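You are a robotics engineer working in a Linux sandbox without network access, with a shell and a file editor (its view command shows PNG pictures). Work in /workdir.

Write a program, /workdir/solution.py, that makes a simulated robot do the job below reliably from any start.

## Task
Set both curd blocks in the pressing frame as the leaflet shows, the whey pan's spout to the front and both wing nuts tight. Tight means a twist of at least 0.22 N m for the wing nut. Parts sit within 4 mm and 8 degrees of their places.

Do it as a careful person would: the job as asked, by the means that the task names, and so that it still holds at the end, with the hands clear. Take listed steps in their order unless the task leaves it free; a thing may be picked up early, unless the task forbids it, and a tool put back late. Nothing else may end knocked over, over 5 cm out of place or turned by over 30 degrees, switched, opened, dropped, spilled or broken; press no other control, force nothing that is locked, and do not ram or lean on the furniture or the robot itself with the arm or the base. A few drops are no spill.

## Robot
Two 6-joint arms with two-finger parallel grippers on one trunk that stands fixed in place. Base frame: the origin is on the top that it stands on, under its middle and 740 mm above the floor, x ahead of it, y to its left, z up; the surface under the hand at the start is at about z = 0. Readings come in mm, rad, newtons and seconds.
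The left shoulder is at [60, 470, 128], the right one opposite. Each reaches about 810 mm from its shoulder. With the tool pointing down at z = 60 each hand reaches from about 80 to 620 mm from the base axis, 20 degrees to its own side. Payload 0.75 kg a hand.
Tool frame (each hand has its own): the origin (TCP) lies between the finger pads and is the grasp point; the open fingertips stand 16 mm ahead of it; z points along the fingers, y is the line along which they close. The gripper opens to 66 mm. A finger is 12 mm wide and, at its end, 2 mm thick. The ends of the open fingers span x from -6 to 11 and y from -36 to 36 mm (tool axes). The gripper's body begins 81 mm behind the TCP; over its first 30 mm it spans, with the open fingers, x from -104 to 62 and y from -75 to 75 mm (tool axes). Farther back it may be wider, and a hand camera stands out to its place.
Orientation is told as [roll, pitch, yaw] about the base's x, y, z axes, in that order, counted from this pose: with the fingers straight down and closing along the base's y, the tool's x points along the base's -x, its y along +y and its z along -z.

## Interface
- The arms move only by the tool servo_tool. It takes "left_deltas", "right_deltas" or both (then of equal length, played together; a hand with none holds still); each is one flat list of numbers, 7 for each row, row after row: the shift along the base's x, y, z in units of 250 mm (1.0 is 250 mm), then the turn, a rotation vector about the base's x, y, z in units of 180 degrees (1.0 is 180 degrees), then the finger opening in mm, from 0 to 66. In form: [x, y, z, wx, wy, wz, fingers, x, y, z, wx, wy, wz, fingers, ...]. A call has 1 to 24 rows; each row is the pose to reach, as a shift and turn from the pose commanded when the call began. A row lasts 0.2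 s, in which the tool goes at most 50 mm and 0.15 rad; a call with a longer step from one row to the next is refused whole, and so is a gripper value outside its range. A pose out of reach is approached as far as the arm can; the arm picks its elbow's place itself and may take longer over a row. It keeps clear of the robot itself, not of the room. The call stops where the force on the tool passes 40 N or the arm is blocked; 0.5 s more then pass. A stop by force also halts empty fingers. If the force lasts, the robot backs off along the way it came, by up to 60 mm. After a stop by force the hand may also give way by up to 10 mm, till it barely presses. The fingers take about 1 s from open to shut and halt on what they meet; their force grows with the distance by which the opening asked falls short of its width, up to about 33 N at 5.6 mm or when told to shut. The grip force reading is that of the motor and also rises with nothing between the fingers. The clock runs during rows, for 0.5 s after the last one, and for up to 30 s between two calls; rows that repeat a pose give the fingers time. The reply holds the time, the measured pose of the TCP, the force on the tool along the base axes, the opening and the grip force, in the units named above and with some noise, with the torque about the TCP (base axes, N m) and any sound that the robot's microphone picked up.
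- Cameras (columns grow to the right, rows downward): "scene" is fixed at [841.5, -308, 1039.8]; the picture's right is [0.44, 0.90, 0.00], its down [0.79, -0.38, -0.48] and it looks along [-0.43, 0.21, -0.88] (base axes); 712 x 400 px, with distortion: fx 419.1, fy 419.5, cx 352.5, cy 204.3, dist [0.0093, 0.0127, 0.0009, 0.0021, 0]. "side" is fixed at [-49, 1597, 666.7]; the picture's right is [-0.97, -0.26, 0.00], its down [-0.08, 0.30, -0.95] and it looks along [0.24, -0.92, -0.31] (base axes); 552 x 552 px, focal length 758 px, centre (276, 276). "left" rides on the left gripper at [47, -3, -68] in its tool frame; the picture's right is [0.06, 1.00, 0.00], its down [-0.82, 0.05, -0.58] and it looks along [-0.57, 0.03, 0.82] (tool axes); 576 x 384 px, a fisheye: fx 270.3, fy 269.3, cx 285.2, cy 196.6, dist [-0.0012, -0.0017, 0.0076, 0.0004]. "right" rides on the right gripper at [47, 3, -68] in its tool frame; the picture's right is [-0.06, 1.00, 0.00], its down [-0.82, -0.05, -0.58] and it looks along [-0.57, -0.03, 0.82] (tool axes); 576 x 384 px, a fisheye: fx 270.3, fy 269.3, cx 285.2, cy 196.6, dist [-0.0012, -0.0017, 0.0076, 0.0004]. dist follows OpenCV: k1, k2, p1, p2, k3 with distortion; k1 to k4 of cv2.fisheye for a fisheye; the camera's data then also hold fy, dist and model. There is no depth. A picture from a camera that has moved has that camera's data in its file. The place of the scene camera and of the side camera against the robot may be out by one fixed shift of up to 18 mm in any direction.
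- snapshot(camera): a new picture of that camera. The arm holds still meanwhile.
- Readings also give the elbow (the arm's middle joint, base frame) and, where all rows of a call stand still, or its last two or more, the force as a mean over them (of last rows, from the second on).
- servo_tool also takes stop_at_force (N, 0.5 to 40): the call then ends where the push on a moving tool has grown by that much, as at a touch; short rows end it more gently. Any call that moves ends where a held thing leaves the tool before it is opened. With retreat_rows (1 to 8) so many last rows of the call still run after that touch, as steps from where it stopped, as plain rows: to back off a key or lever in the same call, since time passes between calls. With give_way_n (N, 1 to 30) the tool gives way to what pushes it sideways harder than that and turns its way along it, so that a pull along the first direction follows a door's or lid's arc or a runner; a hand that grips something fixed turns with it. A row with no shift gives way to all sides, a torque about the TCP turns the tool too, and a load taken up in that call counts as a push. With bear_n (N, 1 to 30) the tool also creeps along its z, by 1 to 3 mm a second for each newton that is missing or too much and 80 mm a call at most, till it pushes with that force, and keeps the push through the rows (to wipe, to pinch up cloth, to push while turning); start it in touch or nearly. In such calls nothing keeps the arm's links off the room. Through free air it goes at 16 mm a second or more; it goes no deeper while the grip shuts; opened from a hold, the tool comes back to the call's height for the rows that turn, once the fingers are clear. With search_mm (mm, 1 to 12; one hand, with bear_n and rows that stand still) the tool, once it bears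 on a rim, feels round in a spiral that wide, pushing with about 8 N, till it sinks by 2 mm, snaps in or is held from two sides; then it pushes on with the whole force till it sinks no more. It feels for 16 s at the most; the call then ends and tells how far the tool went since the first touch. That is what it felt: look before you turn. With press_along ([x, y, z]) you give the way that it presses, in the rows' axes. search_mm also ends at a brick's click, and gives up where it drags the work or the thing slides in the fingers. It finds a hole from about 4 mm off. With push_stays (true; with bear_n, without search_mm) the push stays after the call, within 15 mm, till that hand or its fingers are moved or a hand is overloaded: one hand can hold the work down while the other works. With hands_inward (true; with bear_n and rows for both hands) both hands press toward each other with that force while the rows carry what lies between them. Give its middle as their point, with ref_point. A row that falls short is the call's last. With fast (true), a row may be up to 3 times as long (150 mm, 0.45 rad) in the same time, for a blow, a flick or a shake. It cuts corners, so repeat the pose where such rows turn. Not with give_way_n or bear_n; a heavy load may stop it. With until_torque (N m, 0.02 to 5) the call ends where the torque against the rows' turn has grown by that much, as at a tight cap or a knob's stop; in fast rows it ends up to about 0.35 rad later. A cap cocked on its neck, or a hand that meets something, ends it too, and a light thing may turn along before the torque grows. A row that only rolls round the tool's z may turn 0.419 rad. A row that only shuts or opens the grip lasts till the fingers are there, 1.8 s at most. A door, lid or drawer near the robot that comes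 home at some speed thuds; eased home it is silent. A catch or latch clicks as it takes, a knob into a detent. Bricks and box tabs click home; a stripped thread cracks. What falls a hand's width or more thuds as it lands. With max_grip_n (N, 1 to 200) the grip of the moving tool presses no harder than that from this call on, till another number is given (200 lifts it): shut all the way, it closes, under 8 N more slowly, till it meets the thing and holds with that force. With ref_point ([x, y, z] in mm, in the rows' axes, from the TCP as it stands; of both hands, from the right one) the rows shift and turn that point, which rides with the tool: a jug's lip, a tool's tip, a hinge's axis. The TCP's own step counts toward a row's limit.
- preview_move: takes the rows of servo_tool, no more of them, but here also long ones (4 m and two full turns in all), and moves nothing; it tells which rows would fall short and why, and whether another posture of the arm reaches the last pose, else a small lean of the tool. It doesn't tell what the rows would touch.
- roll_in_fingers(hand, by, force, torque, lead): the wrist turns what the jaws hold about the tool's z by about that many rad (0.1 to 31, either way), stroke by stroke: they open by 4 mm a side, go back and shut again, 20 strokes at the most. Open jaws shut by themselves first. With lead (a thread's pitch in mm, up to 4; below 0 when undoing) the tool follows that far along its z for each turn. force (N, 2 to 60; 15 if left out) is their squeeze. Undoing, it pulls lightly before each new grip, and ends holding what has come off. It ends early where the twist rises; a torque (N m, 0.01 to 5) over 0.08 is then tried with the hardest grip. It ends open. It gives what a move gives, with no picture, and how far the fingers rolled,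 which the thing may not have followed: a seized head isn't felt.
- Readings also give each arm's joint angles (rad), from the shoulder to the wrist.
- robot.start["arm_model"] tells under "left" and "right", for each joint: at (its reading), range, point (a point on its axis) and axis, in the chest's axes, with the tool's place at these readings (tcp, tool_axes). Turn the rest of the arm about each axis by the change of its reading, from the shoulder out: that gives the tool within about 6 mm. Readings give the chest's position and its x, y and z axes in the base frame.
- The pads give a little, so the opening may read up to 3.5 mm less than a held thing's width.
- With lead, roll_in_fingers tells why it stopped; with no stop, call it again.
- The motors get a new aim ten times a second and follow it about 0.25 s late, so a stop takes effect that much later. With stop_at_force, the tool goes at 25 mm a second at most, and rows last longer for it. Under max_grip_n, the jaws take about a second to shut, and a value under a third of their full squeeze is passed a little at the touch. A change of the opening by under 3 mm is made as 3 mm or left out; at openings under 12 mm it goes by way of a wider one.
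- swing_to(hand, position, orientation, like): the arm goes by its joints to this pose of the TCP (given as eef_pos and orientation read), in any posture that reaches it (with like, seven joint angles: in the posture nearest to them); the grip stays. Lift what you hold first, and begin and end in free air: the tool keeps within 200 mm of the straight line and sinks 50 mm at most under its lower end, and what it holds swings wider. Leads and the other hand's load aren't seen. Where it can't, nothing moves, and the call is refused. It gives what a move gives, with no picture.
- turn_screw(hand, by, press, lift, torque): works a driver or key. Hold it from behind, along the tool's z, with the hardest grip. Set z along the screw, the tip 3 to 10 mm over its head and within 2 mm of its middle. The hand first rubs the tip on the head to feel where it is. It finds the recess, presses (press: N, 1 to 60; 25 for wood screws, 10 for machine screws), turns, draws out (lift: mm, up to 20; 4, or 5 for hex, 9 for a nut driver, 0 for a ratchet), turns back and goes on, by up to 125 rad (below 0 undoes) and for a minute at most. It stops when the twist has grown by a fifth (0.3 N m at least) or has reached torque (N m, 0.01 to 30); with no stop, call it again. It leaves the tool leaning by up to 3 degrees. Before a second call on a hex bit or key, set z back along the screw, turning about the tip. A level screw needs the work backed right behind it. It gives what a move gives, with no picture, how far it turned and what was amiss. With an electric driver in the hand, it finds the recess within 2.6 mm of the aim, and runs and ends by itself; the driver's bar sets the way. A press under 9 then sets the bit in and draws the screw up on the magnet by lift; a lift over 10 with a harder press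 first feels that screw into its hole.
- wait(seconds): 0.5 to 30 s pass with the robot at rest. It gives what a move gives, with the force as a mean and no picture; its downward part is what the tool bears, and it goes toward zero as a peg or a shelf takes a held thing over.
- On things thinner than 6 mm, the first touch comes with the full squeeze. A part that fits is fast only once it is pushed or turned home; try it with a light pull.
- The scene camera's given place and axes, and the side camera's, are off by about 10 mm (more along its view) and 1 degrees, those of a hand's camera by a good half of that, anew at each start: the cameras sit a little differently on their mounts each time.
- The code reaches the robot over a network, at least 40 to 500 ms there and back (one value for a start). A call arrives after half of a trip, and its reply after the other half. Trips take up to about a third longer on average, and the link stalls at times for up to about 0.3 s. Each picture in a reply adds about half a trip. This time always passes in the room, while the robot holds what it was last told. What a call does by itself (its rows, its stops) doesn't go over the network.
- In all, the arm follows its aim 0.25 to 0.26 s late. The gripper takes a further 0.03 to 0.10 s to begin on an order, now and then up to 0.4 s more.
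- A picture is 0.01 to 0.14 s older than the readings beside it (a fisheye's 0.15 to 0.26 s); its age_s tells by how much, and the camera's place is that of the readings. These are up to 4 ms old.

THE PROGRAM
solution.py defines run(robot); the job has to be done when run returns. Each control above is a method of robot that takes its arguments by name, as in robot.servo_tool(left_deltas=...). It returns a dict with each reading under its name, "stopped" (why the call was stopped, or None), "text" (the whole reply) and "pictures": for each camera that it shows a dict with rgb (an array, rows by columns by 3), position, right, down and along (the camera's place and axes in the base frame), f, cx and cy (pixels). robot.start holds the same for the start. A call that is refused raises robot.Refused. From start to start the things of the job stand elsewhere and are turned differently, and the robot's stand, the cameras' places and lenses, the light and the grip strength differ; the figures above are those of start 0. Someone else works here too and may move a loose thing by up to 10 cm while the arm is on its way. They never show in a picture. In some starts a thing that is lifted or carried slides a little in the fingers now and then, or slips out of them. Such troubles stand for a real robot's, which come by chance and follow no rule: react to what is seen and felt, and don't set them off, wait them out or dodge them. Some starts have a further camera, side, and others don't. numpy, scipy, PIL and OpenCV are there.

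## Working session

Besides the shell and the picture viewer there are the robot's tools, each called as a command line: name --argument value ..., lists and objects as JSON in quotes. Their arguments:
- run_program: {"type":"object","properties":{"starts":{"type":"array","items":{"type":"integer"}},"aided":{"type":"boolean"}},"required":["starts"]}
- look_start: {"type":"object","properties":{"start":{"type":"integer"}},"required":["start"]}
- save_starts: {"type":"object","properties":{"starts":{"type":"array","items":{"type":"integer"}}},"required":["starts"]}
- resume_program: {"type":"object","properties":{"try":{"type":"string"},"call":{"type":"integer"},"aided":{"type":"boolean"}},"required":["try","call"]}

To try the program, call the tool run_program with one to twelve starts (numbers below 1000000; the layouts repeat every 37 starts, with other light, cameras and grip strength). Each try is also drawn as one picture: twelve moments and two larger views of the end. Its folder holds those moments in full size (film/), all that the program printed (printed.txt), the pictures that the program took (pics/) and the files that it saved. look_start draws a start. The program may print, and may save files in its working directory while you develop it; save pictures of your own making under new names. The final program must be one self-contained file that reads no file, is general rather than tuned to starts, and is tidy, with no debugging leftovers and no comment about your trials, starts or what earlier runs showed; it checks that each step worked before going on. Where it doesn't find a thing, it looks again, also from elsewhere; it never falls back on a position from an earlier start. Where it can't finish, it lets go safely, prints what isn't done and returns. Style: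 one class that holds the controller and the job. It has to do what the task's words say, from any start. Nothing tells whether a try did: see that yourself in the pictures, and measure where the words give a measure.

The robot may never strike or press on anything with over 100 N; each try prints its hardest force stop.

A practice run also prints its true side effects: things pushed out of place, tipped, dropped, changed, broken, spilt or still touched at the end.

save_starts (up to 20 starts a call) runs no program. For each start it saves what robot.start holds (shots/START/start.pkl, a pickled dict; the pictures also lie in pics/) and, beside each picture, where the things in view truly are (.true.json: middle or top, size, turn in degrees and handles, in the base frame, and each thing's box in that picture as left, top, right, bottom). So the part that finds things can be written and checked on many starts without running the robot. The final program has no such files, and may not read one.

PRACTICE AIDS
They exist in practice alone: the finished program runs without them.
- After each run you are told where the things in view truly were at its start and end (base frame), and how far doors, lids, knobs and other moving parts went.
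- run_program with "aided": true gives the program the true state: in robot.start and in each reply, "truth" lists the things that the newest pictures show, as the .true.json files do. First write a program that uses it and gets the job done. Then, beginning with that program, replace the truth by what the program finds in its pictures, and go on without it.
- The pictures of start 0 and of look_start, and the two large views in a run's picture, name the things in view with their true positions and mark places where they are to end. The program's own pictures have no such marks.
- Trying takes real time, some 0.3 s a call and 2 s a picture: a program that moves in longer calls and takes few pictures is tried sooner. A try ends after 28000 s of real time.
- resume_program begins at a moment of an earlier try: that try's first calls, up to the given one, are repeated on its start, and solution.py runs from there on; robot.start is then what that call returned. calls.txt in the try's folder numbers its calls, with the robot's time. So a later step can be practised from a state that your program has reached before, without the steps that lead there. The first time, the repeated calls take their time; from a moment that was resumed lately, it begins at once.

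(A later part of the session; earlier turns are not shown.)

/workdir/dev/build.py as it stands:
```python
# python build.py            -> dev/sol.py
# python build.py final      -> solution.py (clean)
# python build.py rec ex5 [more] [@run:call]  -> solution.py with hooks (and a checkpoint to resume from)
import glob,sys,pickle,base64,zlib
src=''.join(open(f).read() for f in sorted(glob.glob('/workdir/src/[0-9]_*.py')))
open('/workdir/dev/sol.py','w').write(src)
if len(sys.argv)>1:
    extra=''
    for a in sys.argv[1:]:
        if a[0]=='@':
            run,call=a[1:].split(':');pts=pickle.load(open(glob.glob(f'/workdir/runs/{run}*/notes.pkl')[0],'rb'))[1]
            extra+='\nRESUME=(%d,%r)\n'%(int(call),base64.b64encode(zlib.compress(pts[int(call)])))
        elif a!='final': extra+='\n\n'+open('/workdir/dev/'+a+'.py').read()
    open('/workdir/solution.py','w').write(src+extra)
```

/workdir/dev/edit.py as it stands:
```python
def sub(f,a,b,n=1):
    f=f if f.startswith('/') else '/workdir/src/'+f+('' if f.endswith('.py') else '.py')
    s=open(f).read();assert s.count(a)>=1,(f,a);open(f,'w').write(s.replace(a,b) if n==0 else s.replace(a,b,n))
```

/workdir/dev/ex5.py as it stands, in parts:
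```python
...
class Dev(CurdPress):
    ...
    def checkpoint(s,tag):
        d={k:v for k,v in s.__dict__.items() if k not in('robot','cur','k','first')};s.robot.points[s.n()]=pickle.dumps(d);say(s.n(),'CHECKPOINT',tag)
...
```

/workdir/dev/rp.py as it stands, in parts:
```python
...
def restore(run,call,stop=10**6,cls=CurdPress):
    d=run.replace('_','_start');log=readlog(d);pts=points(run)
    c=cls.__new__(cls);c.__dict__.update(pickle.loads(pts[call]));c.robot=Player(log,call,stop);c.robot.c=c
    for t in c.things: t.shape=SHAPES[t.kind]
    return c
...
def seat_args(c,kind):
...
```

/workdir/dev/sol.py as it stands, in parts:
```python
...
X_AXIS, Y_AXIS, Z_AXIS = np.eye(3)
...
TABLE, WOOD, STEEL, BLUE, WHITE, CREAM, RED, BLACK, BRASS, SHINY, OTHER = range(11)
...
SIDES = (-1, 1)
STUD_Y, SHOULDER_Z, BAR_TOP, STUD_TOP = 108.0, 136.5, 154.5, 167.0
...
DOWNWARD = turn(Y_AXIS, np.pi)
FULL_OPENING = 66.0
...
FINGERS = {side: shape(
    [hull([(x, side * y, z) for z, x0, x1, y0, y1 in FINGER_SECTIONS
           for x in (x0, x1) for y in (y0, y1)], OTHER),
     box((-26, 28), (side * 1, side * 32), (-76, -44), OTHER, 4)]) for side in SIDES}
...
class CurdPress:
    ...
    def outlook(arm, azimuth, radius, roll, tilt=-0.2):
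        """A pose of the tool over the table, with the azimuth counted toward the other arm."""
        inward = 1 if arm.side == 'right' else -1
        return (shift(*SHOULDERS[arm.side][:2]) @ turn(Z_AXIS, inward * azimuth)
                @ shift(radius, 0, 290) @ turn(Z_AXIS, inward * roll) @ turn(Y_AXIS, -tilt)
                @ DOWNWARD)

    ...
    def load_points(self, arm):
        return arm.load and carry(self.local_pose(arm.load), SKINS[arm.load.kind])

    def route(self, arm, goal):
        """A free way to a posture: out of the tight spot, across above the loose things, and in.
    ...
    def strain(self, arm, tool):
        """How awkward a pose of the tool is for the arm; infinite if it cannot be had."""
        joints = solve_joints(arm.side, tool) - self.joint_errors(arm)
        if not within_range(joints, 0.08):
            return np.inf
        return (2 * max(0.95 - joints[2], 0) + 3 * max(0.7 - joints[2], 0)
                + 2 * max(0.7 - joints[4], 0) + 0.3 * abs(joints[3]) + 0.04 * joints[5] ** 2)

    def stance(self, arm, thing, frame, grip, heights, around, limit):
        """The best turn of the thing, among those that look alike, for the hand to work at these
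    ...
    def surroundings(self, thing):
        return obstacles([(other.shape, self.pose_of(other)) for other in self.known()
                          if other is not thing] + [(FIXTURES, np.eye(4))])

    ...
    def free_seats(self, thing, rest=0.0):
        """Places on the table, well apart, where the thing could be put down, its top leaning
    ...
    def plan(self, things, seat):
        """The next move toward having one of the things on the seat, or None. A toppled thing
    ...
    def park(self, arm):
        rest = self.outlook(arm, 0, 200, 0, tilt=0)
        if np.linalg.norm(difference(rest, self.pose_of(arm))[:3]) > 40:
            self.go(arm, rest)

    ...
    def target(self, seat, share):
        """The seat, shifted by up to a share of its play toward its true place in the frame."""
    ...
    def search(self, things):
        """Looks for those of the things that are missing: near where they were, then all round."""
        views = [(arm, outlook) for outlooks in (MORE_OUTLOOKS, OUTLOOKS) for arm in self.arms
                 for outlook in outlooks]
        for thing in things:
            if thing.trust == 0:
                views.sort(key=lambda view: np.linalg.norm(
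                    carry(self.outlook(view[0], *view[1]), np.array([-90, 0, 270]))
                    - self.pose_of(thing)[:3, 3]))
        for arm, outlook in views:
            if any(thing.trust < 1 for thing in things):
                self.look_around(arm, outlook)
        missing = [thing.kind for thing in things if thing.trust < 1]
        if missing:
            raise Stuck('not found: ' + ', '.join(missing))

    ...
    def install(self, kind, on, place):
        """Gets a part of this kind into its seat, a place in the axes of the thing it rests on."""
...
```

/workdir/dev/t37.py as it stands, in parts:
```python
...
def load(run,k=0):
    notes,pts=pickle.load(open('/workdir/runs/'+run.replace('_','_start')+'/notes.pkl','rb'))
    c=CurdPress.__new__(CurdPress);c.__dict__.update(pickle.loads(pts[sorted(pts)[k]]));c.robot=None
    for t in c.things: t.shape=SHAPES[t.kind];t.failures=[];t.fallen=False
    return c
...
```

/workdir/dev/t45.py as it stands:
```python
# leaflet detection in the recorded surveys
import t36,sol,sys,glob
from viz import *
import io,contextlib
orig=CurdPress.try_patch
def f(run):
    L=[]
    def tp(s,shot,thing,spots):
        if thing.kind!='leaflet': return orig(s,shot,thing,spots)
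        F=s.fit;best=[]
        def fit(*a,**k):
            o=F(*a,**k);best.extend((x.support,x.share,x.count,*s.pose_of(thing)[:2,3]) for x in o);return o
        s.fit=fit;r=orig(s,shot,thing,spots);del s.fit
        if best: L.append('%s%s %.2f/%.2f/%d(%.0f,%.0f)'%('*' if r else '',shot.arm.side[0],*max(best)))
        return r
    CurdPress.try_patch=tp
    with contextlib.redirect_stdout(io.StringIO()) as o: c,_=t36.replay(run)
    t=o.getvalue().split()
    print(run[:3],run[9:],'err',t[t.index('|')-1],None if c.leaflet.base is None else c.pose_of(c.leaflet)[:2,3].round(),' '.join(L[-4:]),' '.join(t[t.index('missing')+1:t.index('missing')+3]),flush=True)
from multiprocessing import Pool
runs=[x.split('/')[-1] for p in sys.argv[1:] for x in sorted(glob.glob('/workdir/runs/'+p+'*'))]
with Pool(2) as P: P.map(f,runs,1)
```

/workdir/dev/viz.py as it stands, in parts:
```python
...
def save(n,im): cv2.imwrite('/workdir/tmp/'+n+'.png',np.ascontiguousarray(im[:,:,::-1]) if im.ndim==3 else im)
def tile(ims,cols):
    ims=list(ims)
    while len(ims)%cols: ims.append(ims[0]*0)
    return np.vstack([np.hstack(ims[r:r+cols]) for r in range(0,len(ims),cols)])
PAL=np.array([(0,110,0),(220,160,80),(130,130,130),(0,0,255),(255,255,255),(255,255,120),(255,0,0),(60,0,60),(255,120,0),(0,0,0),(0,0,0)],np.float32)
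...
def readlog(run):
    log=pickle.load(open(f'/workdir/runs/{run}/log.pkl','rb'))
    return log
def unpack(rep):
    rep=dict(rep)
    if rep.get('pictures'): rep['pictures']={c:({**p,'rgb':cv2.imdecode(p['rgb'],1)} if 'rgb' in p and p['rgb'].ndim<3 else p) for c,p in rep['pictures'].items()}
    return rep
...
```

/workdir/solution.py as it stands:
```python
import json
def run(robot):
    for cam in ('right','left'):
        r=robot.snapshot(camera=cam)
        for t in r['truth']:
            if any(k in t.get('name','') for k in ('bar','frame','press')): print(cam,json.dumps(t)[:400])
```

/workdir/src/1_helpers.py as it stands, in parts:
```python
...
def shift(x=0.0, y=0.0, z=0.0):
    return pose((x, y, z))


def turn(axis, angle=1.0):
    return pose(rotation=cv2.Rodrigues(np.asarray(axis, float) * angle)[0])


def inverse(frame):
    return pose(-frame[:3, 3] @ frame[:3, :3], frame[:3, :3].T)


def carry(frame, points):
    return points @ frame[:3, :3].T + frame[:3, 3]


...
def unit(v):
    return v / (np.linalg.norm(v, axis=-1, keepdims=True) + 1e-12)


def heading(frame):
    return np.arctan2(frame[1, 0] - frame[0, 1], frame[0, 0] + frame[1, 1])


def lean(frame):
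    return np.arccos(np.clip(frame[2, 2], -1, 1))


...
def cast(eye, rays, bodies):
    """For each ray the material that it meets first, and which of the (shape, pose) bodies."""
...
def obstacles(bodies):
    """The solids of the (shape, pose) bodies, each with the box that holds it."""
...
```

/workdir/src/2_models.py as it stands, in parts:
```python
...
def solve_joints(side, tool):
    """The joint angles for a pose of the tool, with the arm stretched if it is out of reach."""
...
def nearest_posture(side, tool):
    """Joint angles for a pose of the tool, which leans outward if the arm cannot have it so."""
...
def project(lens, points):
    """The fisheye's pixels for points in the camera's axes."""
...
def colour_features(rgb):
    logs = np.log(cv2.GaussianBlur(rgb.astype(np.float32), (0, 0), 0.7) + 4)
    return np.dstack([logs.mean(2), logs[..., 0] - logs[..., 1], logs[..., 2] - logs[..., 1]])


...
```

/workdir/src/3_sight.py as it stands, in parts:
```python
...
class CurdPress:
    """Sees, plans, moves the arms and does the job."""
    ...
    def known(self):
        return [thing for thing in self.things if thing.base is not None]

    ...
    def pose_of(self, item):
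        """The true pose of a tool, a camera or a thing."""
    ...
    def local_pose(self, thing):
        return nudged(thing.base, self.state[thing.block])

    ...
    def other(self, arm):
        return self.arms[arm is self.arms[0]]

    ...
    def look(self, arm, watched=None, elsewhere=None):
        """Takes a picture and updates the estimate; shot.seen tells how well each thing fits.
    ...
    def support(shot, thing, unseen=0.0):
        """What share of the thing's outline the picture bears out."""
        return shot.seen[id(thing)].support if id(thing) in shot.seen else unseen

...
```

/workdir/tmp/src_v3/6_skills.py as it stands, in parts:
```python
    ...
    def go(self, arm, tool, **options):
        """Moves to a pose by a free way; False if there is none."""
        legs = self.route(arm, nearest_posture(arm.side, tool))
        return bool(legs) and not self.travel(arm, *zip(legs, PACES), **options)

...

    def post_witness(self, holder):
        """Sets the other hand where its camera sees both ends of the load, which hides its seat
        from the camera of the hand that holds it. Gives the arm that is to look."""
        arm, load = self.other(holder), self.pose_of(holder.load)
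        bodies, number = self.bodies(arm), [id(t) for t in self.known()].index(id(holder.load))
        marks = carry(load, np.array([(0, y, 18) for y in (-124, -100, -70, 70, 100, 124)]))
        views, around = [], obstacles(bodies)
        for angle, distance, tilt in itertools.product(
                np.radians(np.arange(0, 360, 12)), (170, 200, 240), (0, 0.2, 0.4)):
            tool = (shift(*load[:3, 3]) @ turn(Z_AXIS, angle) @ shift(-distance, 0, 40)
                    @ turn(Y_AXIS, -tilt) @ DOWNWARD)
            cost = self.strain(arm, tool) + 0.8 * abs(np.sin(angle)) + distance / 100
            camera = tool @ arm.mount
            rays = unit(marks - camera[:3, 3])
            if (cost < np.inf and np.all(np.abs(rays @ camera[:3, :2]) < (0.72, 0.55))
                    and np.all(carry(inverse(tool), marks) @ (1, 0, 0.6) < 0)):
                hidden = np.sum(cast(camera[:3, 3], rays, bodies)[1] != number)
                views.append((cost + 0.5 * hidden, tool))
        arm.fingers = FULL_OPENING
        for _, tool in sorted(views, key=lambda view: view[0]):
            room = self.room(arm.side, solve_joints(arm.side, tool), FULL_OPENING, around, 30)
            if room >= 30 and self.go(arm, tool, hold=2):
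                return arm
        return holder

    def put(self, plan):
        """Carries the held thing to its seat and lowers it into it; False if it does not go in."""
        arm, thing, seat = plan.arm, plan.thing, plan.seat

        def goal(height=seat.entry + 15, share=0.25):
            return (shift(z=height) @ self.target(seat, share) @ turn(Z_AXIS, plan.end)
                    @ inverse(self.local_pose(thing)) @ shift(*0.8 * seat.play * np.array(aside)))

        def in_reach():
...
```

View /workdir/tmp/look.png

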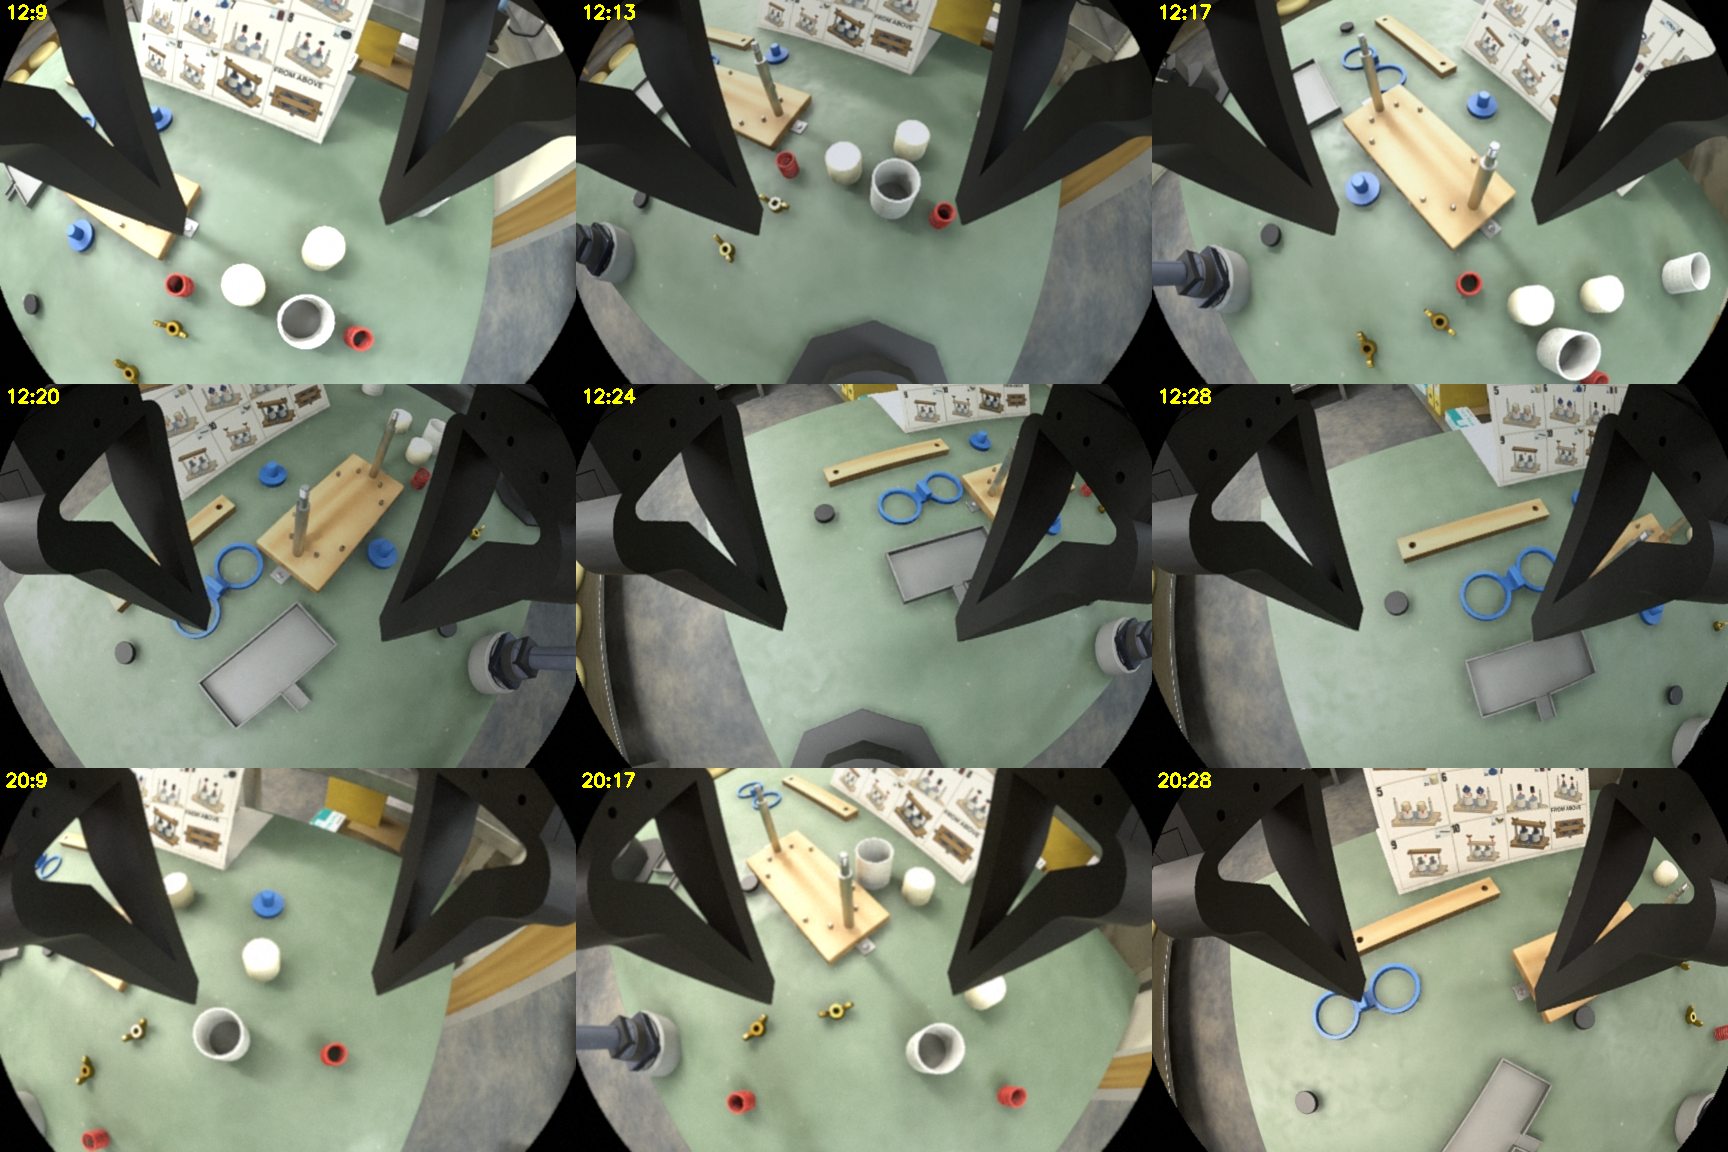

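```bash
cd /workdir/dev; export OPENBLAS_NUM_THREADS=1; cat > t47.py <<'E'
from viz import *
import glob,common
R=[]
for d in sorted(glob.glob('/workdir/runs/023*')+glob.glob('/workdir/runs/019*')):
    run=d.split('/')[-1];notes,pts=pickle.load(open(d+'/notes.pkl','rb'));log=readlog(run);st=int(run[9:]);out=[]
    for n in sorted(notes):
        if not 16<n<60: continue
        P=dict(notes[n]['poses']);L=P.get('leaflet')
        if st==12: L=shift(682,-99)@turn(Z_AXIS,-.05)
        if st==20: L=shift(690,100)
        if L is None: continue
        name,kw,rep=log[n];pic=unpack(rep)['pictures'][kw['camera']];F=colour_features(pic['rgb'])
        g=np.array([(-96+189*z/263,y,z) for z in np.linspace(8,90,12) for y in np.linspace(-195,195,40)]);t=np.array([(x,y,0) for x in range(100,700,25) for y in range(-500,500,25)],float)
        def smp(X):
            u=project(pic,carry(inverse(notes[n]['cam']),X));ok=(u[:,0]>10)&(u[:,0]<565)&(u[:,1]>5)&(u[:,1]<378)&(np.linalg.norm(u-(288,192),axis=1)<270);u=u[ok].astype(int);f=F[u[:,1],u[:,0]];return f[f[:,0]>4.0]
        a,b=smp(carry(L,g)),smp(t)
        if len(a)<150: continue
        a=a[a[:,0]>np.percentile(a[:,0],50)];out.append(np.median(a,0)-np.median(b,0))
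    out=np.array(out);R.append(out)
    if len(out): print(run,len(out),out.min(0),np.median(out,0),out.max(0))
R=np.vstack([r for r in R if len(r)]);print(R.mean(0),R.std(0))
E
python t47.py
```

```text
019_start1 11 [ 0.185  0.001 -0.03 ] [0.204 0.003 0.017] [0.401 0.027 0.023]
019_start14 6 [0.313 0.03  0.056] [0.397 0.112 0.064] [0.419 0.132 0.067]
019_start17 11 [ 0.086  0.003 -0.02 ] [0.361 0.096 0.079] [0.516 0.117 0.1  ]
019_start2 15 [ 0.072  0.003 -0.022] [0.276 0.004 0.018] [0.374 0.113 0.079]
019_start3 16 [ 0.149 -0.001 -0.025] [0.181 0.001 0.021] [0.435 0.128 0.081]
019_start31 9 [0.313 0.087 0.061] [0.37  0.109 0.069] [0.43  0.119 0.081]
019_start4 5 [ 0.349  0.034 -0.03 ] [0.411 0.124 0.08 ] [0.51  0.138 0.089]
019_start5 7 [0.091 0.003 0.058] [0.335 0.08  0.1  ] [0.372 0.096 0.159]
019_start6 8 [ 0.183  0.026 -0.026] [0.341 0.098 0.068] [0.47  0.115 0.079]
019_start7 12 [0.313 0.006 0.003] [0.796 0.016 0.028] [0.912 0.128 0.126]
019_start8 8 [ 0.313 -0.002  0.067] [0.409 0.088 0.095] [0.42  0.104 0.112]
019_start9 4 [0.37  0.102 0.066] [0.379 0.113 0.07 ] [0.422 0.114 0.087]
023_start11 7 [ 0.373  0.028 -0.008] [0.398 0.103 0.08 ] [0.446 0.118 0.084]
023_start12 13 [ 0.247  0.001 -0.031] [0.415 0.021 0.019] [0.583 0.116 0.085]
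023_start13 16 [ 0.117 -0.    -0.029] [0.464 0.013 0.021] [0.729 0.11  0.12 ]
023_start15 11 [-0.246  0.007 -0.036] [0.407 0.061 0.052] [0.498 0.124 0.153]
023_start16 16 [-0.184 -0.002 -0.037] [ 0.477  0.002 -0.027] [0.586 0.121 0.103]
023_start18 7 [ 0.388  0.032 -0.018] [0.469 0.115 0.07 ] [0.528 0.125 0.079]
023_start19 12 [-0.255  0.002 -0.029] [0.381 0.096 0.07 ] [0.448 0.118 0.107]
023_start20 12 [0.309 0.067 0.077] [0.392 0.106 0.087] [0.43  0.118 0.112]
023_start21 5 [0.315 0.098 0.061] [0.385 0.108 0.072] [0.427 0.12  0.079]
023_start22 14 [ 0.297  0.006 -0.033] [0.423 0.019 0.03 ] [0.491 0.112 0.155]
023_start23 7 [ 0.356  0.029 -0.031] [0.388 0.105 0.069] [0.441 0.115 0.08 ]
023_start25 7 [0.255 0.01  0.009] [0.362 0.02  0.082] [0.413 0.083 0.116]
[0.378 0.062 0.05 ] [0.154 0.049 0.045]
```

```bash
cd /workdir/dev; export OPENBLAS_NUM_THREADS=1; python - <<'E'
from edit import sub
sub('2_models','(-210, 210), (0, 3), CREAM)','(-210, 210), (0, 3), WHITE)')
sub('2_models','(96, 263))], CREAM)','(96, 263))], WHITE)')
sub('3_sight','''        best, least = None, max(0.72, self.support(shot, thing) + (0.04 if thing.fallen else 0.15))
        share, count = {'frame': (0.45, 60), 'leaflet': (0.6, 50)}.get(thing.kind, (0.7, 12))
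''','''        best, (share, count, least) = None, PROOF.get(thing.kind, (0.7, 12, 0.72))
        least = max(least, self.support(shot, thing) + (0.04 if thing.fallen else 0.15))
''')
sub('3_sight','''TALLEST_PART = 68.0
''','''TALLEST_PART = 68.0

# To count as found, the large things must show this share of their outline, with so many points
# on it, and so much of that must fit.
PROOF = {'frame': (0.45, 60, 0.72), 'leaflet': (0.5, 55, 0.86)}
''')
E
python build.py;python t45.py 023 019
```

```text
023 11 err 9 [624. -63.] *r 1.00/0.56/61(595,-30) [] pan
023 12 err 5 [685. -96.] *r 0.97/0.92/145(696,-111) [] pan
023 13 err 2 [685. -73.] *r 1.00/0.63/92(685,-65) [] pan
023 15 err -1 [670.   3.] *r 0.98/0.60/82(684,-11) [] pan
023 16 err 5 [690. -24.] *r 0.96/0.73/96(729,-40) [] pan
023 18 err 12 [642.  41.] *r 0.92/0.55/73(679,24) [] pan
023 20 err 9 [694.  98.] *r 0.86/0.53/65(717,88) [] pan
023 19 err 9 [691.  30.] *r 0.92/0.64/84(709,22) [] pan
023 21 err -1 [ 632. -104.] *r 0.95/0.72/77(629,-103) [] pan
023 22 err 3 [623. -59.] *r 0.99/0.82/84(611,-40) [] pan
023 23 err -1 [693. -21.] *r 0.96/0.90/128(761,-43) [] pan
023 25 err 5 [542.  55.] r 0.71/0.42/49(562,40) *r 0.90/0.71/85(552,47) [] pan
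019 1 err -1 [688. -56.] *r 0.98/0.91/130(717,-83) [] pan
019 14 err 9 [ 678. -108.] *r 1.00/0.82/121(662,-83) [] pan
019 17 err -1 [697.   7.] *r 0.95/0.80/107(713,-6) ['frame'] pan
019 2 err 7 [ 624. -115.] *r 1.00/0.81/106(709,-137) [] pan
019 31 err -1 [684. -61.] *r 0.96/1.00/154(694,-61) ['nut'] pan
019 3 err -1 [689.  40.] r 0.82/0.59/80(706,37) r 0.78/0.61/83(683,43) r 0.24/0.82/93(396,211) *r 0.89/0.77/109(684,47) [] pan
019 4 err -1 [658.  47.] *r 1.00/0.51/70(658,48) [] pan
019 5 err -1 [677.  78.] *r 1.00/0.70/90(684,82) [] pan
019 6 err -1 [692. -48.] *r 0.98/0.89/130(702,-57) [] pan
019 7 err -1 [680. -14.] *r 0.96/0.67/92(726,-44) [] pan
019 9 err 3 [581. -90.] *r 0.99/0.60/68(566,-78) [] pan
019 8 err -1 [684.  70.] r 0.47/0.46/66(388,-730) r 0.87/0.38/23(115,-587) r 0.93/0.49/74(689,60) *r 0.97/0.79/111(689,65) [] pan
```

```bash
cd /workdir/dev; export OPENBLAS_NUM_THREADS=1; python - <<'E'
from edit import sub
sub('8_job','''        missing = [thing.kind for thing in things if thing.trust < 1]
''','''        missing = [thing.kind for thing in things if thing.trust < 1 and thing is not self.leaflet]
''')
s=open('/workdir/src/6_skills.py').read()
a=s.index('    def post_witness');b=s.index('    def put(self')
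s=s[:a]+'''    def viewpoints(self, arm, bar):
        """Poses of the tool from which its camera sees both ends of the held bar, best first."""
        bodies, number = self.bodies(arm), [id(thing) for thing in self.known()].index(id(bar))
        frame, views = self.pose_of(bar), []
        marks = carry(frame, np.array([(0, y, 18) for y in (-124, -100, -70, 70, 100, 124)]))
        bounds = carry(frame, np.array(list(itertools.product((-18, 18), (-138, 138), (-20, 18)))))
        for angle, distance, height, tilt in itertools.product(
                np.radians(np.arange(0, 360, 12)), (170, 200, 230, 260), (40, 90), (-0.2, 0, 0.2)):
            tool = (shift(*frame[:3, 3]) @ turn(Z_AXIS, angle) @ shift(-distance, 0, height)
                    @ turn(Y_AXIS, -tilt) @ DOWNWARD)
            cost = self.strain(arm, tool) + 0.8 * abs(np.sin(angle)) + distance / 100
            camera = tool @ arm.mount
            eye = camera[:3, 3]
            if cost < np.inf and np.all(np.abs(unit(bounds - eye) @ camera[:3, :2]) < (0.72, 0.58)):
                fingers = [(FINGERS[side], tool @ shift(y=side * FULL_OPENING / 2))
                           for side in SIDES]
                hidden = (np.sum(cast(eye, unit(marks - eye), bodies)[1] != number)
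                          + np.sum(cast(eye, unit(bounds - eye), fingers)[1] >= 0))
                views.append((cost + 0.5 * hidden, tool))
        return [tool for _, tool in sorted(views, key=lambda view: view[0])]

    def post_witness(self, holder):
        """Sets the other hand to watch the bar, which hides the studs from the camera of the
        hand that holds it. Gives the arm that is to look."""
        arm = self.other(holder)
        arm.fingers, around = FULL_OPENING, obstacles(self.bodies(arm))
        for tool in self.viewpoints(arm, holder.load):
            room = self.room(arm.side, solve_joints(arm.side, tool), FULL_OPENING, around, 30)
            if room >= 30 and self.go(arm, tool, hold=2):
                return arm
        return holder

'''+s[b:]
open('/workdir/src/6_skills.py','w').write(s)
E
python build.py; cat > t48.py <<'E'
# witness choice at the recorded bar moments
from rp import *
class D(CurdPress):
    def post_witness(s,holder):
        arm=s.other(holder);around=obstacles(s.bodies(arm));t0=time.time();V=s.viewpoints(arm,holder.load);t1=time.time()-t0
        for k,tool in enumerate(V):
            if s.room(arm.side,solve_joints(arm.side,tool),66,around,30)>=30 and s.route(arm,nearest_posture(arm.side,tool)): break
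        B=s.pose_of(holder.load);cam=tool@arm.mount;fing=[(FINGERS[q],tool@shift(y=q*33)) for q in SIDES]
        rays=arm.rays@cam[:3,:3].T;m,o=cast(cam[:3,3],rays,s.bodies(arm)+fing);im=PAL[m].reshape(96,144,3).astype(np.uint8)[::-1,::-1]
        IM.append(cv2.resize(im,None,fx=3,fy=3,interpolation=cv2.INTER_NEAREST))
        print(run,arm.side,k,len(V),'%.1fs'%t1,(tool[:3,3]-B[:3,3]).round(),'tilt %.0f'%np.degrees(lean(tool@DOWNWARD)),'strain %.1f'%s.strain(arm,tool));raise Stop
IM=[]
for run in ['023_%d'%k for k in (11,12,13,15,16,18,19,21,22,23,25)]:
    c=restore(run,marks(run,'bar')[0],cls=D)
    try: c.install('bar',*seat_args(c,'bar'))
    except Stop: pass
save('look',tile(IM,4))
E
python t48.py
```

```text
023_11 right 10 138 0.2s [-186. -135.   90.] tilt 0 strain 0.0
023_12 right 0 148 0.2s [ -18. -169.   90.] tilt 0 strain 0.0
023_13 right 1 149 0.3s [ -18. -169.   90.] tilt 0 strain 0.0
023_15 right 4 98 0.2s [-210.  -94.   90.] tilt 0 strain 0.1
023_16 right 0 148 0.2s [ -18. -169.   90.] tilt 0 strain 0.0
023_18 right 10 134 0.2s [-186. -135.   90.] tilt 0 strain 0.0
023_19 right 1 123 0.2s [-225.  -48.   90.] tilt 0 strain 0.1
023_21 right 0 176 0.2s [ -18. -169.   90.] tilt 0 strain 0.0
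023_22 right 1 160 0.2s [ -18. -169.   90.] tilt 0 strain 0.0
023_23 right 0 149 0.2s [ -18. -169.   90.] tilt 0 strain 0.0
023_25 right 14 151 0.2s [-154. -171.   90.] tilt 11 strain 0.1
```

View /workdir/tmp/look.png

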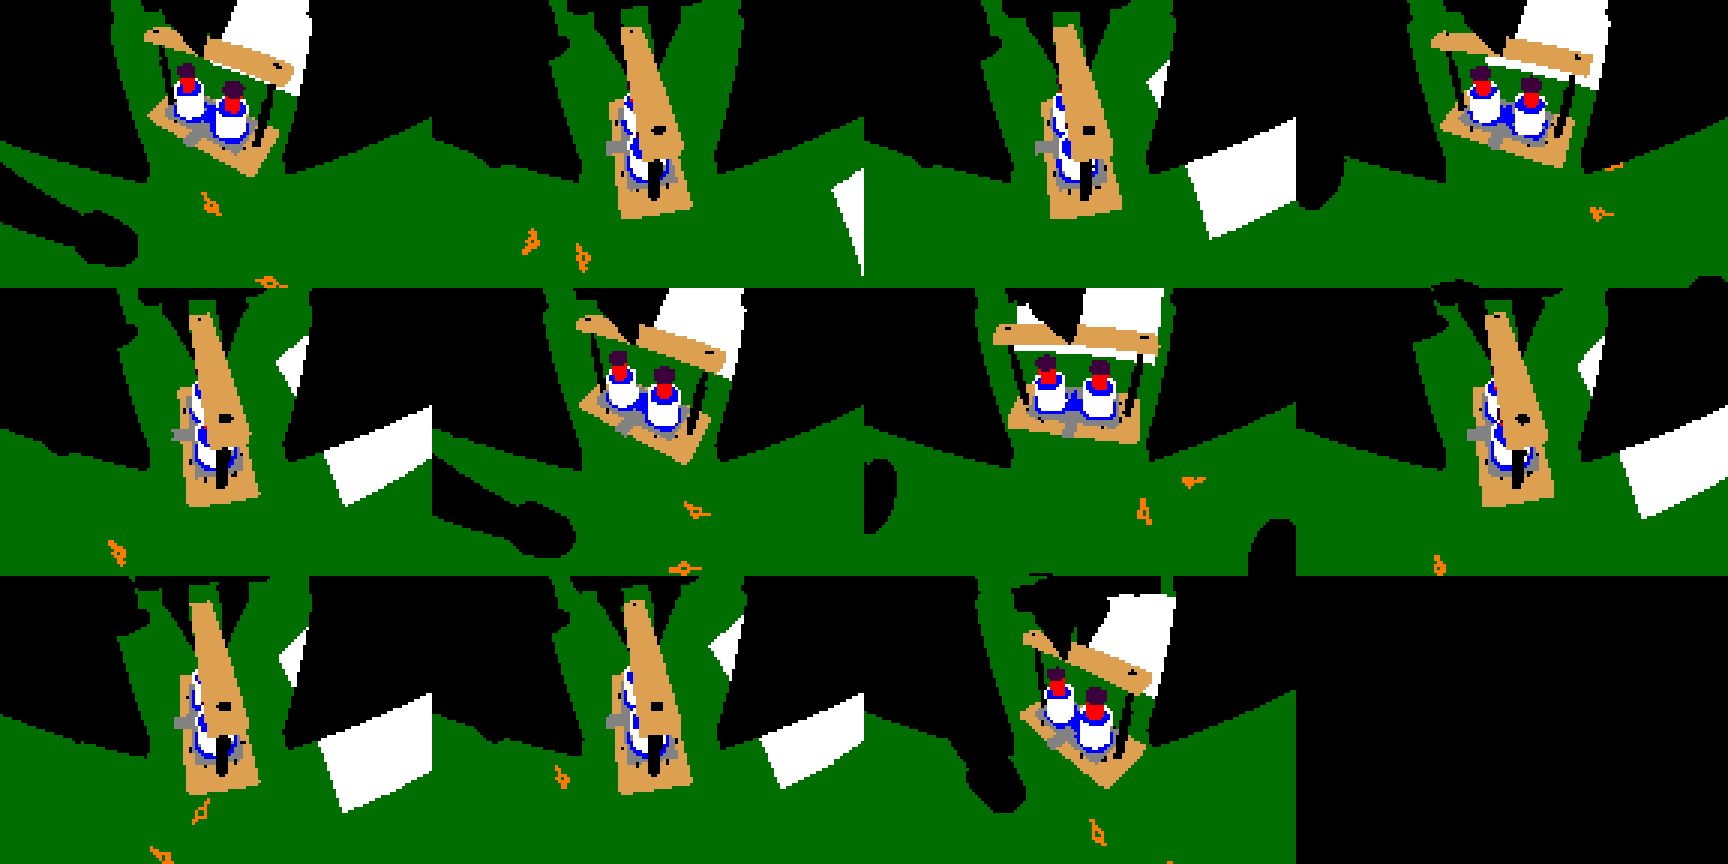

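```bash
cd /workdir/dev; export OPENBLAS_NUM_THREADS=1; python - <<'E'
from edit import sub
sub('6_skills','0.8 * abs(np.sin(angle)) + distance / 100','2.5 * np.sin(angle) ** 4 + distance / 100')
sub('6_skills','(170, 200, 230, 260), (40, 90), (-0.2, 0, 0.2)):','(170, 200, 230, 260), (40, 80), (-0.1, 0.15)):')
E
python build.py; python t48.py
```

```text
023_11 right 11 100 0.1s [-210. -153.   80.] tilt 9 strain 0.1
023_12 right 0 105 0.1s [-225.  -48.   80.] tilt 9 strain 0.1
023_13 right 0 104 0.1s [-225.  -48.   80.] tilt 9 strain 0.1
023_15 right 1 69 0.2s [-210.  -94.   80.] tilt 9 strain 0.1
023_16 right 0 105 0.2s [-225.  -48.   80.] tilt 9 strain 0.1
023_18 right 4 97 0.1s [-186. -135.   80.] tilt 9 strain 0.1
023_19 right 0 89 0.1s [-225.  -48.   80.] tilt 6 strain 0.1
023_21 right 0 128 0.2s [-225.  -48.   80.] tilt 9 strain 0.1
023_22 right 2 112 0.2s [-210.  -94.   80.] tilt 9 strain 0.1
023_23 right 0 105 0.1s [-225.  -48.   80.] tilt 9 strain 0.1
023_25 right 3 108 0.1s [-210. -153.   80.] tilt 9 strain 0.1
```

View /workdir/tmp/look.png

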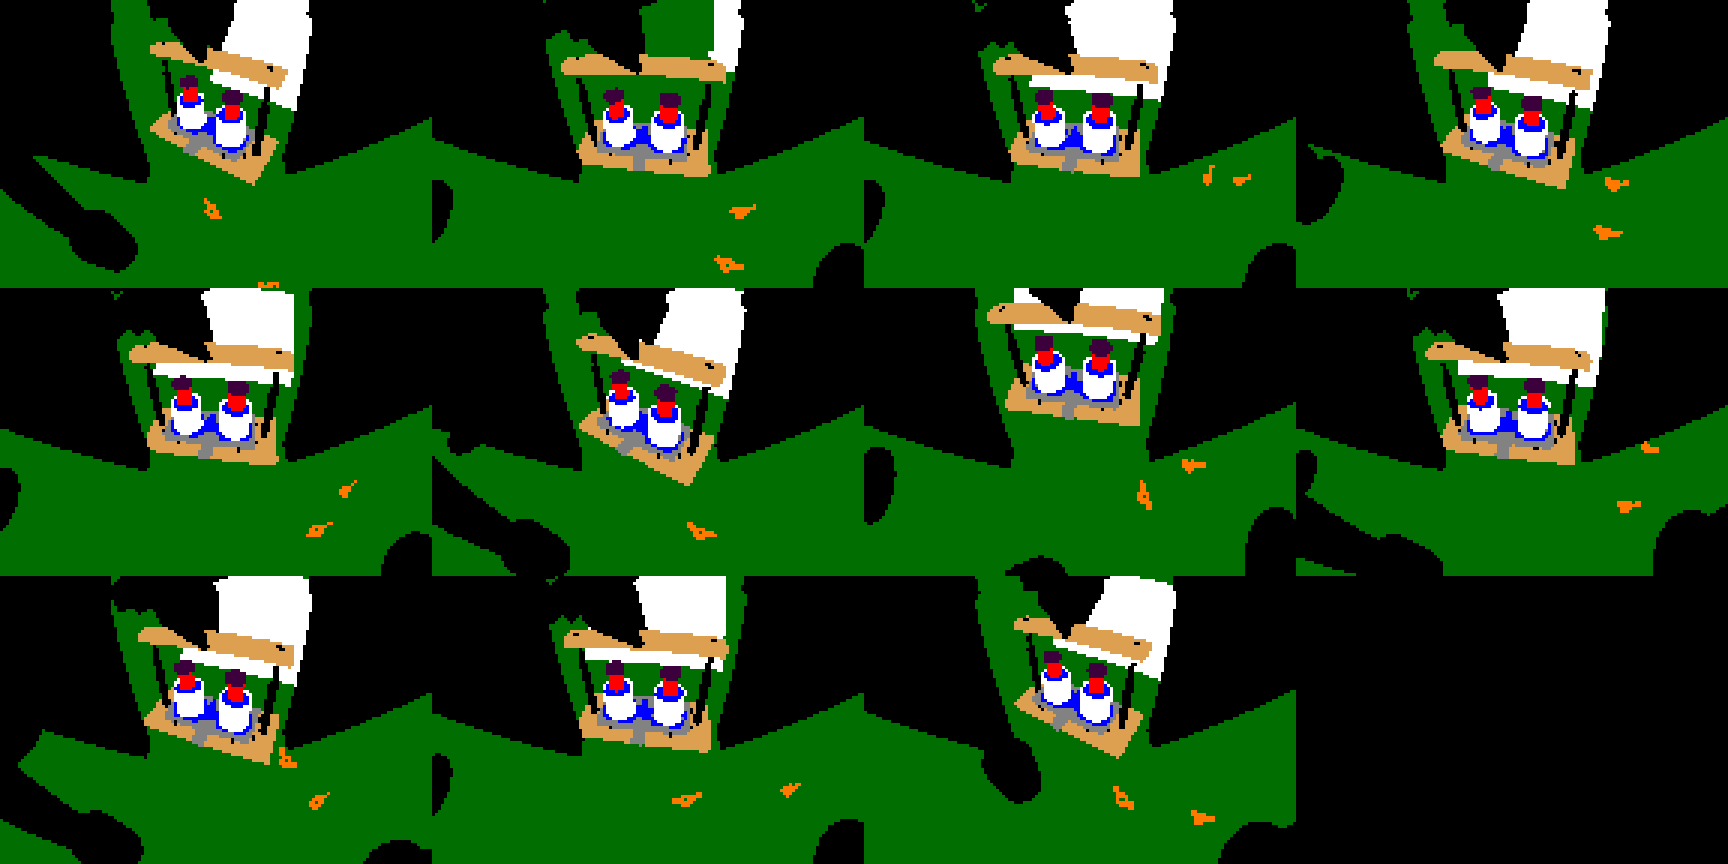

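```bash
cd /workdir/dev; export OPENBLAS_NUM_THREADS=1; python - <<'E'
from edit import sub
sub('6_skills','(-138, 138)','(-144, 144)')
sub('6_skills','''            return (shift(z=height) @ self.target(seat, share) @ turn(Z_AXIS, plan.end)
                    @ inverse(self.local_pose(thing)) @ shift(*0.8 * seat.play * np.array(aside)))
''','''            return (shift(*seat.play * aside, height) @ self.target(seat, share)
                    @ turn(Z_AXIS, plan.end) @ inverse(self.local_pose(thing)))
''')
sub('6_skills','''        aside = (0, 0)
''','''        aside = OFFERS[0]
''')
sub('6_skills','''        for aside in ((0, 0), (0, 0), (1, 0), (-1, 0), (0, 1), (0, -1)):
''','''        for aside in OFFERS if thing.kind == 'bar' else OFFERS[:6]:
''')
sub('3_sight','''RELAY_COST = 1.5
''','''RELAY_COST = 1.5

# Where a part is offered to its seat, one try after another, in units of its play.
OFFERS = [radius * np.array([np.sin(angle), np.cos(angle)])
          for radius, count in ((0, 2), (0.9, 4), (2, 8))
          for angle in np.arange(count) * 2 * np.pi / count]
''')
sub('6_skills','''        thing = arm.load
        grip = Record(tool=inverse''','''        self.park(self.other(arm))
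        thing = arm.load
        grip = Record(tool=inverse''')
E
cat > ex11.py <<'E'
# the bar is aimed beside its studs: first too far to find them, then within the reach of the search
_t=Dev.target
def _target(s,seat,share):
    T=_t(s,seat,share)
    if s.cur.thing.kind=='bar' and seat.on: return shift(*((0,7) if not s.cur.thing.failures else (1,-2.5)))@T
    return T
Dev.target=_target
def _assemble(s):
    s.install=lambda *a:CurdPress.install(s,*a);s.install('bar',s.frame,shift(z=SHOULDER_Z));del s.install
Dev.assemble=_assemble
def upgrade(c): pass
E
python build.py rec ex5 ex11 @023_start19:387; python t48.py
```

```text
023_11 right 7 100 0.1s [-210. -153.   80.] tilt 9 strain 0.1
023_12 right 2 106 0.2s [-254.  -54.   80.] tilt 6 strain 0.1
023_13 right 0 106 0.1s [-254.  -54.   80.] tilt 6 strain 0.1
023_15 right 4 70 0.1s [-210. -153.   80.] tilt 9 strain 0.0
023_16 right 0 106 0.1s [-254.  -54.   80.] tilt 6 strain 0.1
023_18 right 6 98 0.1s [-210. -153.   80.] tilt 9 strain 0.1
023_19 right 3 87 0.1s [-238. -106.   80.] tilt 9 strain 0.1
023_21 right 0 126 0.2s [-254.  -54.   80.] tilt 6 strain 0.1
023_22 right 6 115 0.2s [-238. -106.   80.] tilt 9 strain 0.1
023_23 right 5 104 0.2s [-238. -106.   40.] tilt 9 strain 0.1
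023_25 right 2 105 0.1s [-210. -153.   80.] tilt 9 strain 0.1
```

resume_program --try "023_start19" --call 387

```text
start 19: the program crashed; ended at 1069 s after 227 calls; force stops 0; side effects: none; picture: runs/025_start19/film.png
truly, at the start (base frame, mm): whey pan middle [260.0, 296.0, 9.0], turned -101.0 degrees; mould guide middle [443.0, 234.0, 15.0], turned -65.0 degrees; baby mould middle [520.0, -255.0, 33.0], turned 115.0 degrees; curd block middle [394.0, -198.0, 23.0], turned -60.0 degrees; mould follower middle [244.0, 43.0, 18.0], turned -92.0 degrees; press spring middle [216.0, -347.0, 20.0], turned 70.0 degrees; spring pad middle [282.0, 488.0, 9.0], turned 94.0 degrees; baby mould middle [691.0, -349.0, 33.0], turned 17.0 degrees; curd block middle [418.0, -342.0, 23.0], turned -92.0 degrees; mould follower middle [289.0, -379.0, 18.0], turned -177.0 degrees; press spring middle [628.0, -278.0, 20.0], turned 67.0 degrees; spring pad middle [444.0, 471.0, 9.0], turned 142.0 degrees; pressing bar middle [551.0, 279.0, 9.0], turned -90.0 degrees; wing nut middle [175.0, -140.0, 13.0], turned 22.0 degrees; wing nut middle [240.0, -232.0, 13.0], turned -91.0 degrees; leaflet middle [683.0, 34.0, 133.0], turned -91.0 degrees
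truly, at the end (base frame, mm): whey pan middle [354.0, 9.0, 29.0], turned -90.0 degrees; mould guide middle [370.0, 10.0, 39.0], turned -90.0 degrees; baby mould middle [370.0, 57.0, 57.0], turned 145.0 degrees; curd block middle [368.0, 58.0, 51.0], turned -14.0 degrees; mould follower middle [370.0, 57.0, 92.0], turned -76.0 degrees; press spring middle [370.0, -37.0, 106.0], turned 99.0 degrees; spring pad middle [369.0, 58.0, 127.0], turned 33.0 degrees; baby mould middle [370.0, -38.0, 57.0], turned -29.0 degrees; curd block middle [370.0, -40.0, 51.0], turned -60.0 degrees; mould follower middle [371.0, -38.0, 92.0], turned -133.0 degrees; press spring middle [370.0, 58.0, 106.0], turned 112.0 degrees; spring pad middle [370.0, -37.0, 127.0], turned 128.0 degrees; pressing bar middle [372.0, 17.0, 176.0], turned -89.0 degrees; wing nut middle [175.0, -140.0, 13.0], turned 22.0 degrees; wing nut middle [240.0, -232.0, 13.0], turned -91.0 degrees
Not done, as there is no place to put the bar down. Not in place: bar, nut, nut. Wing nuts not tight: 2.
Traceback (most recent call last):
  File "solution.py", line 2017, in run
    c.checkpoint('end');print('calls',c.n(),'cpu %.0f'%(_time.process_time()-t0),len(c.installed),len(c.tightened))
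    ~~~~~~~~~~~~^^^^^^^
  File "solution.py", line 2004, in checkpoint
    d={k:v for k,v in s.__dict__.items() if k not in('robot','cur','k','first')};s.robot.points[s.n()]=pickle.dumps(d);say(s.n(),'CHECKPOINT',tag)
                                                                                                       ~~~~~~~~~~~~^^^
AttributeError: Can't get local object '_assemble.<locals>.<lambda>'
```

```bash
cd /workdir/dev; export OPENBLAS_NUM_THREADS=1; cat > t49.py <<'E'
from rp import *
run='023_19';c=restore(run,387,stop=409)
try: c.install('bar',*seat_args(c,'bar'))
except Stop: pass
arm=c.arms[0];thing=arm.load;print(thing.kind,c.pose_of(thing)[:3,3])
around,load=obstacles(c.bodies(arm,thing)),c.load_points(arm)
tool=c.pose_of(arm)
for up in range(0,200,15): print(up,'%.1f'%c.room(arm.side,nearest_posture(arm.side,shift(z=up)@tool),35,around,30,load),end=' | ')
grip = Record(tool=inverse(c.local_pose(thing)), opening=arm.grip.opening);sur=c.surroundings(thing)
for park in (0,1):
  if park:
    o=c.arms[1];T=c.outlook(o,0,200,0,tilt=0);o.joints=solve_joints('right',T);o.reading=T
  for seat in itertools.islice(c.free_seats(thing,0),12):
    end=c.stance(arm,thing,seat.place,grip,(0,15),sur,5)[1]
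    if end is None: print(seat.place[:2,3],'no stance');continue
    goal=shift(z=15)@seat.place@turn(Z_AXIS,end)@grip.tool;q=nearest_posture(arm.side,goal)
    around=obstacles(c.bodies(arm,thing))
    print(seat.place[:2,3],'%.0f'%np.degrees(heading(seat.place)),bool(c.route(arm,q)),['%.0f'%c.room(arm.side,nearest_posture(arm.side,shift(z=up)@goal),35,around,40,load) for up in range(0,301,30)])
E
python t49.py
```

```text
bar [376.37   8.05 166.86]
0 -0.7 | 15 14.1 | 30 29.0 | 45 23.0 | 60 17.2 | 75 14.3 | 90 13.6 | 105 17.6 | 120 21.5 | 135 25.4 | 150 29.2 | 165 30.0 | 180 30.0 | 195 30.0 | [200.  60.] 0 False ['-3', '-10', '-13', '-17', '-20', '-20', '-22', '-21', '-9', '-14', '-19']
[170.   0.] 135 False ['-29', '-30', '-28', '-28', '-26', '-25', '-34', '-36', '-39', '-29', '-19']
[140.  60.] 0 False ['15', '5', '-10', '-16', '-20', '-19', '-17', '-22', '-23', '-22', '-18']
[140.  60.] 45 False ['-27', '-30', '-28', '-29', '-19', '-20', '-20', '-19', '-20', '-14', '-20']
[200. 120.] 0 False ['15', '22', '10', '-2', '-7', '-12', '-2', '-6', '-9', '-12', '-8']
[170.   0.] 45 False ['-23', '-22', '-25', '-19', '-24', '-25', '-26', '-26', '-31', '-36', '-36']
[200. 150.] 135 False ['15', '40', '32', '28', '26', '26', '26', '30', '19', '15', '15']
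[140. 120.] 0 False ['15', '24', '8', '-0', '-7', '-10', '8', '7', '-9', '-14', '-3']
[140. 120.] 45 True ['15', '25', '14', '2', '-3', '-9', '5', '7', '1', '2', '6']
[140. -60.] 135 False ['-32', '-33', '-34', '-33', '-44', '-42', '-47', '-43', '-41', '-40', '-38']
[200. 180.] 0 True ['15', '40', '40', '40', '40', '40', '40', '29', '16', '5', '7']
[140. 120.] 90 False ['15', '38', '37', '21', '10', '1', '-0', '3', '28', '35', '40']
[200.  60.] 0 True ['15', '40', '40', '40', '40', '40', '40', '40', '40', '40', '40']
[170.   0.] 135 True ['15', '40', '40', '40', '40', '40', '40', '40', '40', '40', '40']
[140.  60.] 0 True ['15', '40', '40', '40', '40', '40', '40', '40', '40', '40', '40']
[140.  60.] 45 True ['15', '35', '35', '35', '35', '35', '35', '35', '35', '38', '40']
[200. 120.] 0 True ['15', '40', '40', '40', '40', '40', '40', '40', '40', '40', '40']
[170.   0.] 45 True ['15', '36', '36', '36', '36', '36', '36', '36', '36', '36', '36']
[200. 150.] 135 True ['15', '40', '40', '40', '40', '40', '40', '40', '40', '40', '40']
[140. 120.] 0 True ['15', '40', '40', '40', '40', '40', '40', '40', '40', '40', '40']
[140. 120.] 45 True ['15', '40', '40', '40', '40', '40', '40', '40', '40', '40', '40']
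[140. -60.] 135 True ['15', '34', '34', '34', '34', '34', '34', '34', '32', '31', '29']
[200. 180.] 0 True ['15', '40', '40', '40', '40', '40', '40', '40', '40', '40', '40']
[140. 120.] 90 True ['15', '40', '40', '40', '40', '40', '40', '40', '40', '40', '40']
```

```bash
cd /workdir/dev; export OPENBLAS_NUM_THREADS=1; cat > ex11.py <<'E'
# the bar is aimed beside its studs: first too far to find them, then within the reach of the search
_t=Dev.target
def _target(s,seat,share):
    T=_t(s,seat,share)
    if s.cur.thing.kind=='bar' and seat.on: return shift(*((0,7) if not s.cur.thing.failures else (1,-2.5)))@T
    return T
Dev.target=_target
def _assemble(s): CurdPress.install(s,'bar',s.frame,shift(z=SHOULDER_Z))
Dev.assemble=_assemble
_p=Dev.put_aside
def _pa(s,arm): s.checkpoint('aside');return _p(s,arm)
Dev.put_aside=_pa
E
python build.py rec ex5 ex11 @023_start19:387
```

```text
(no output)
```

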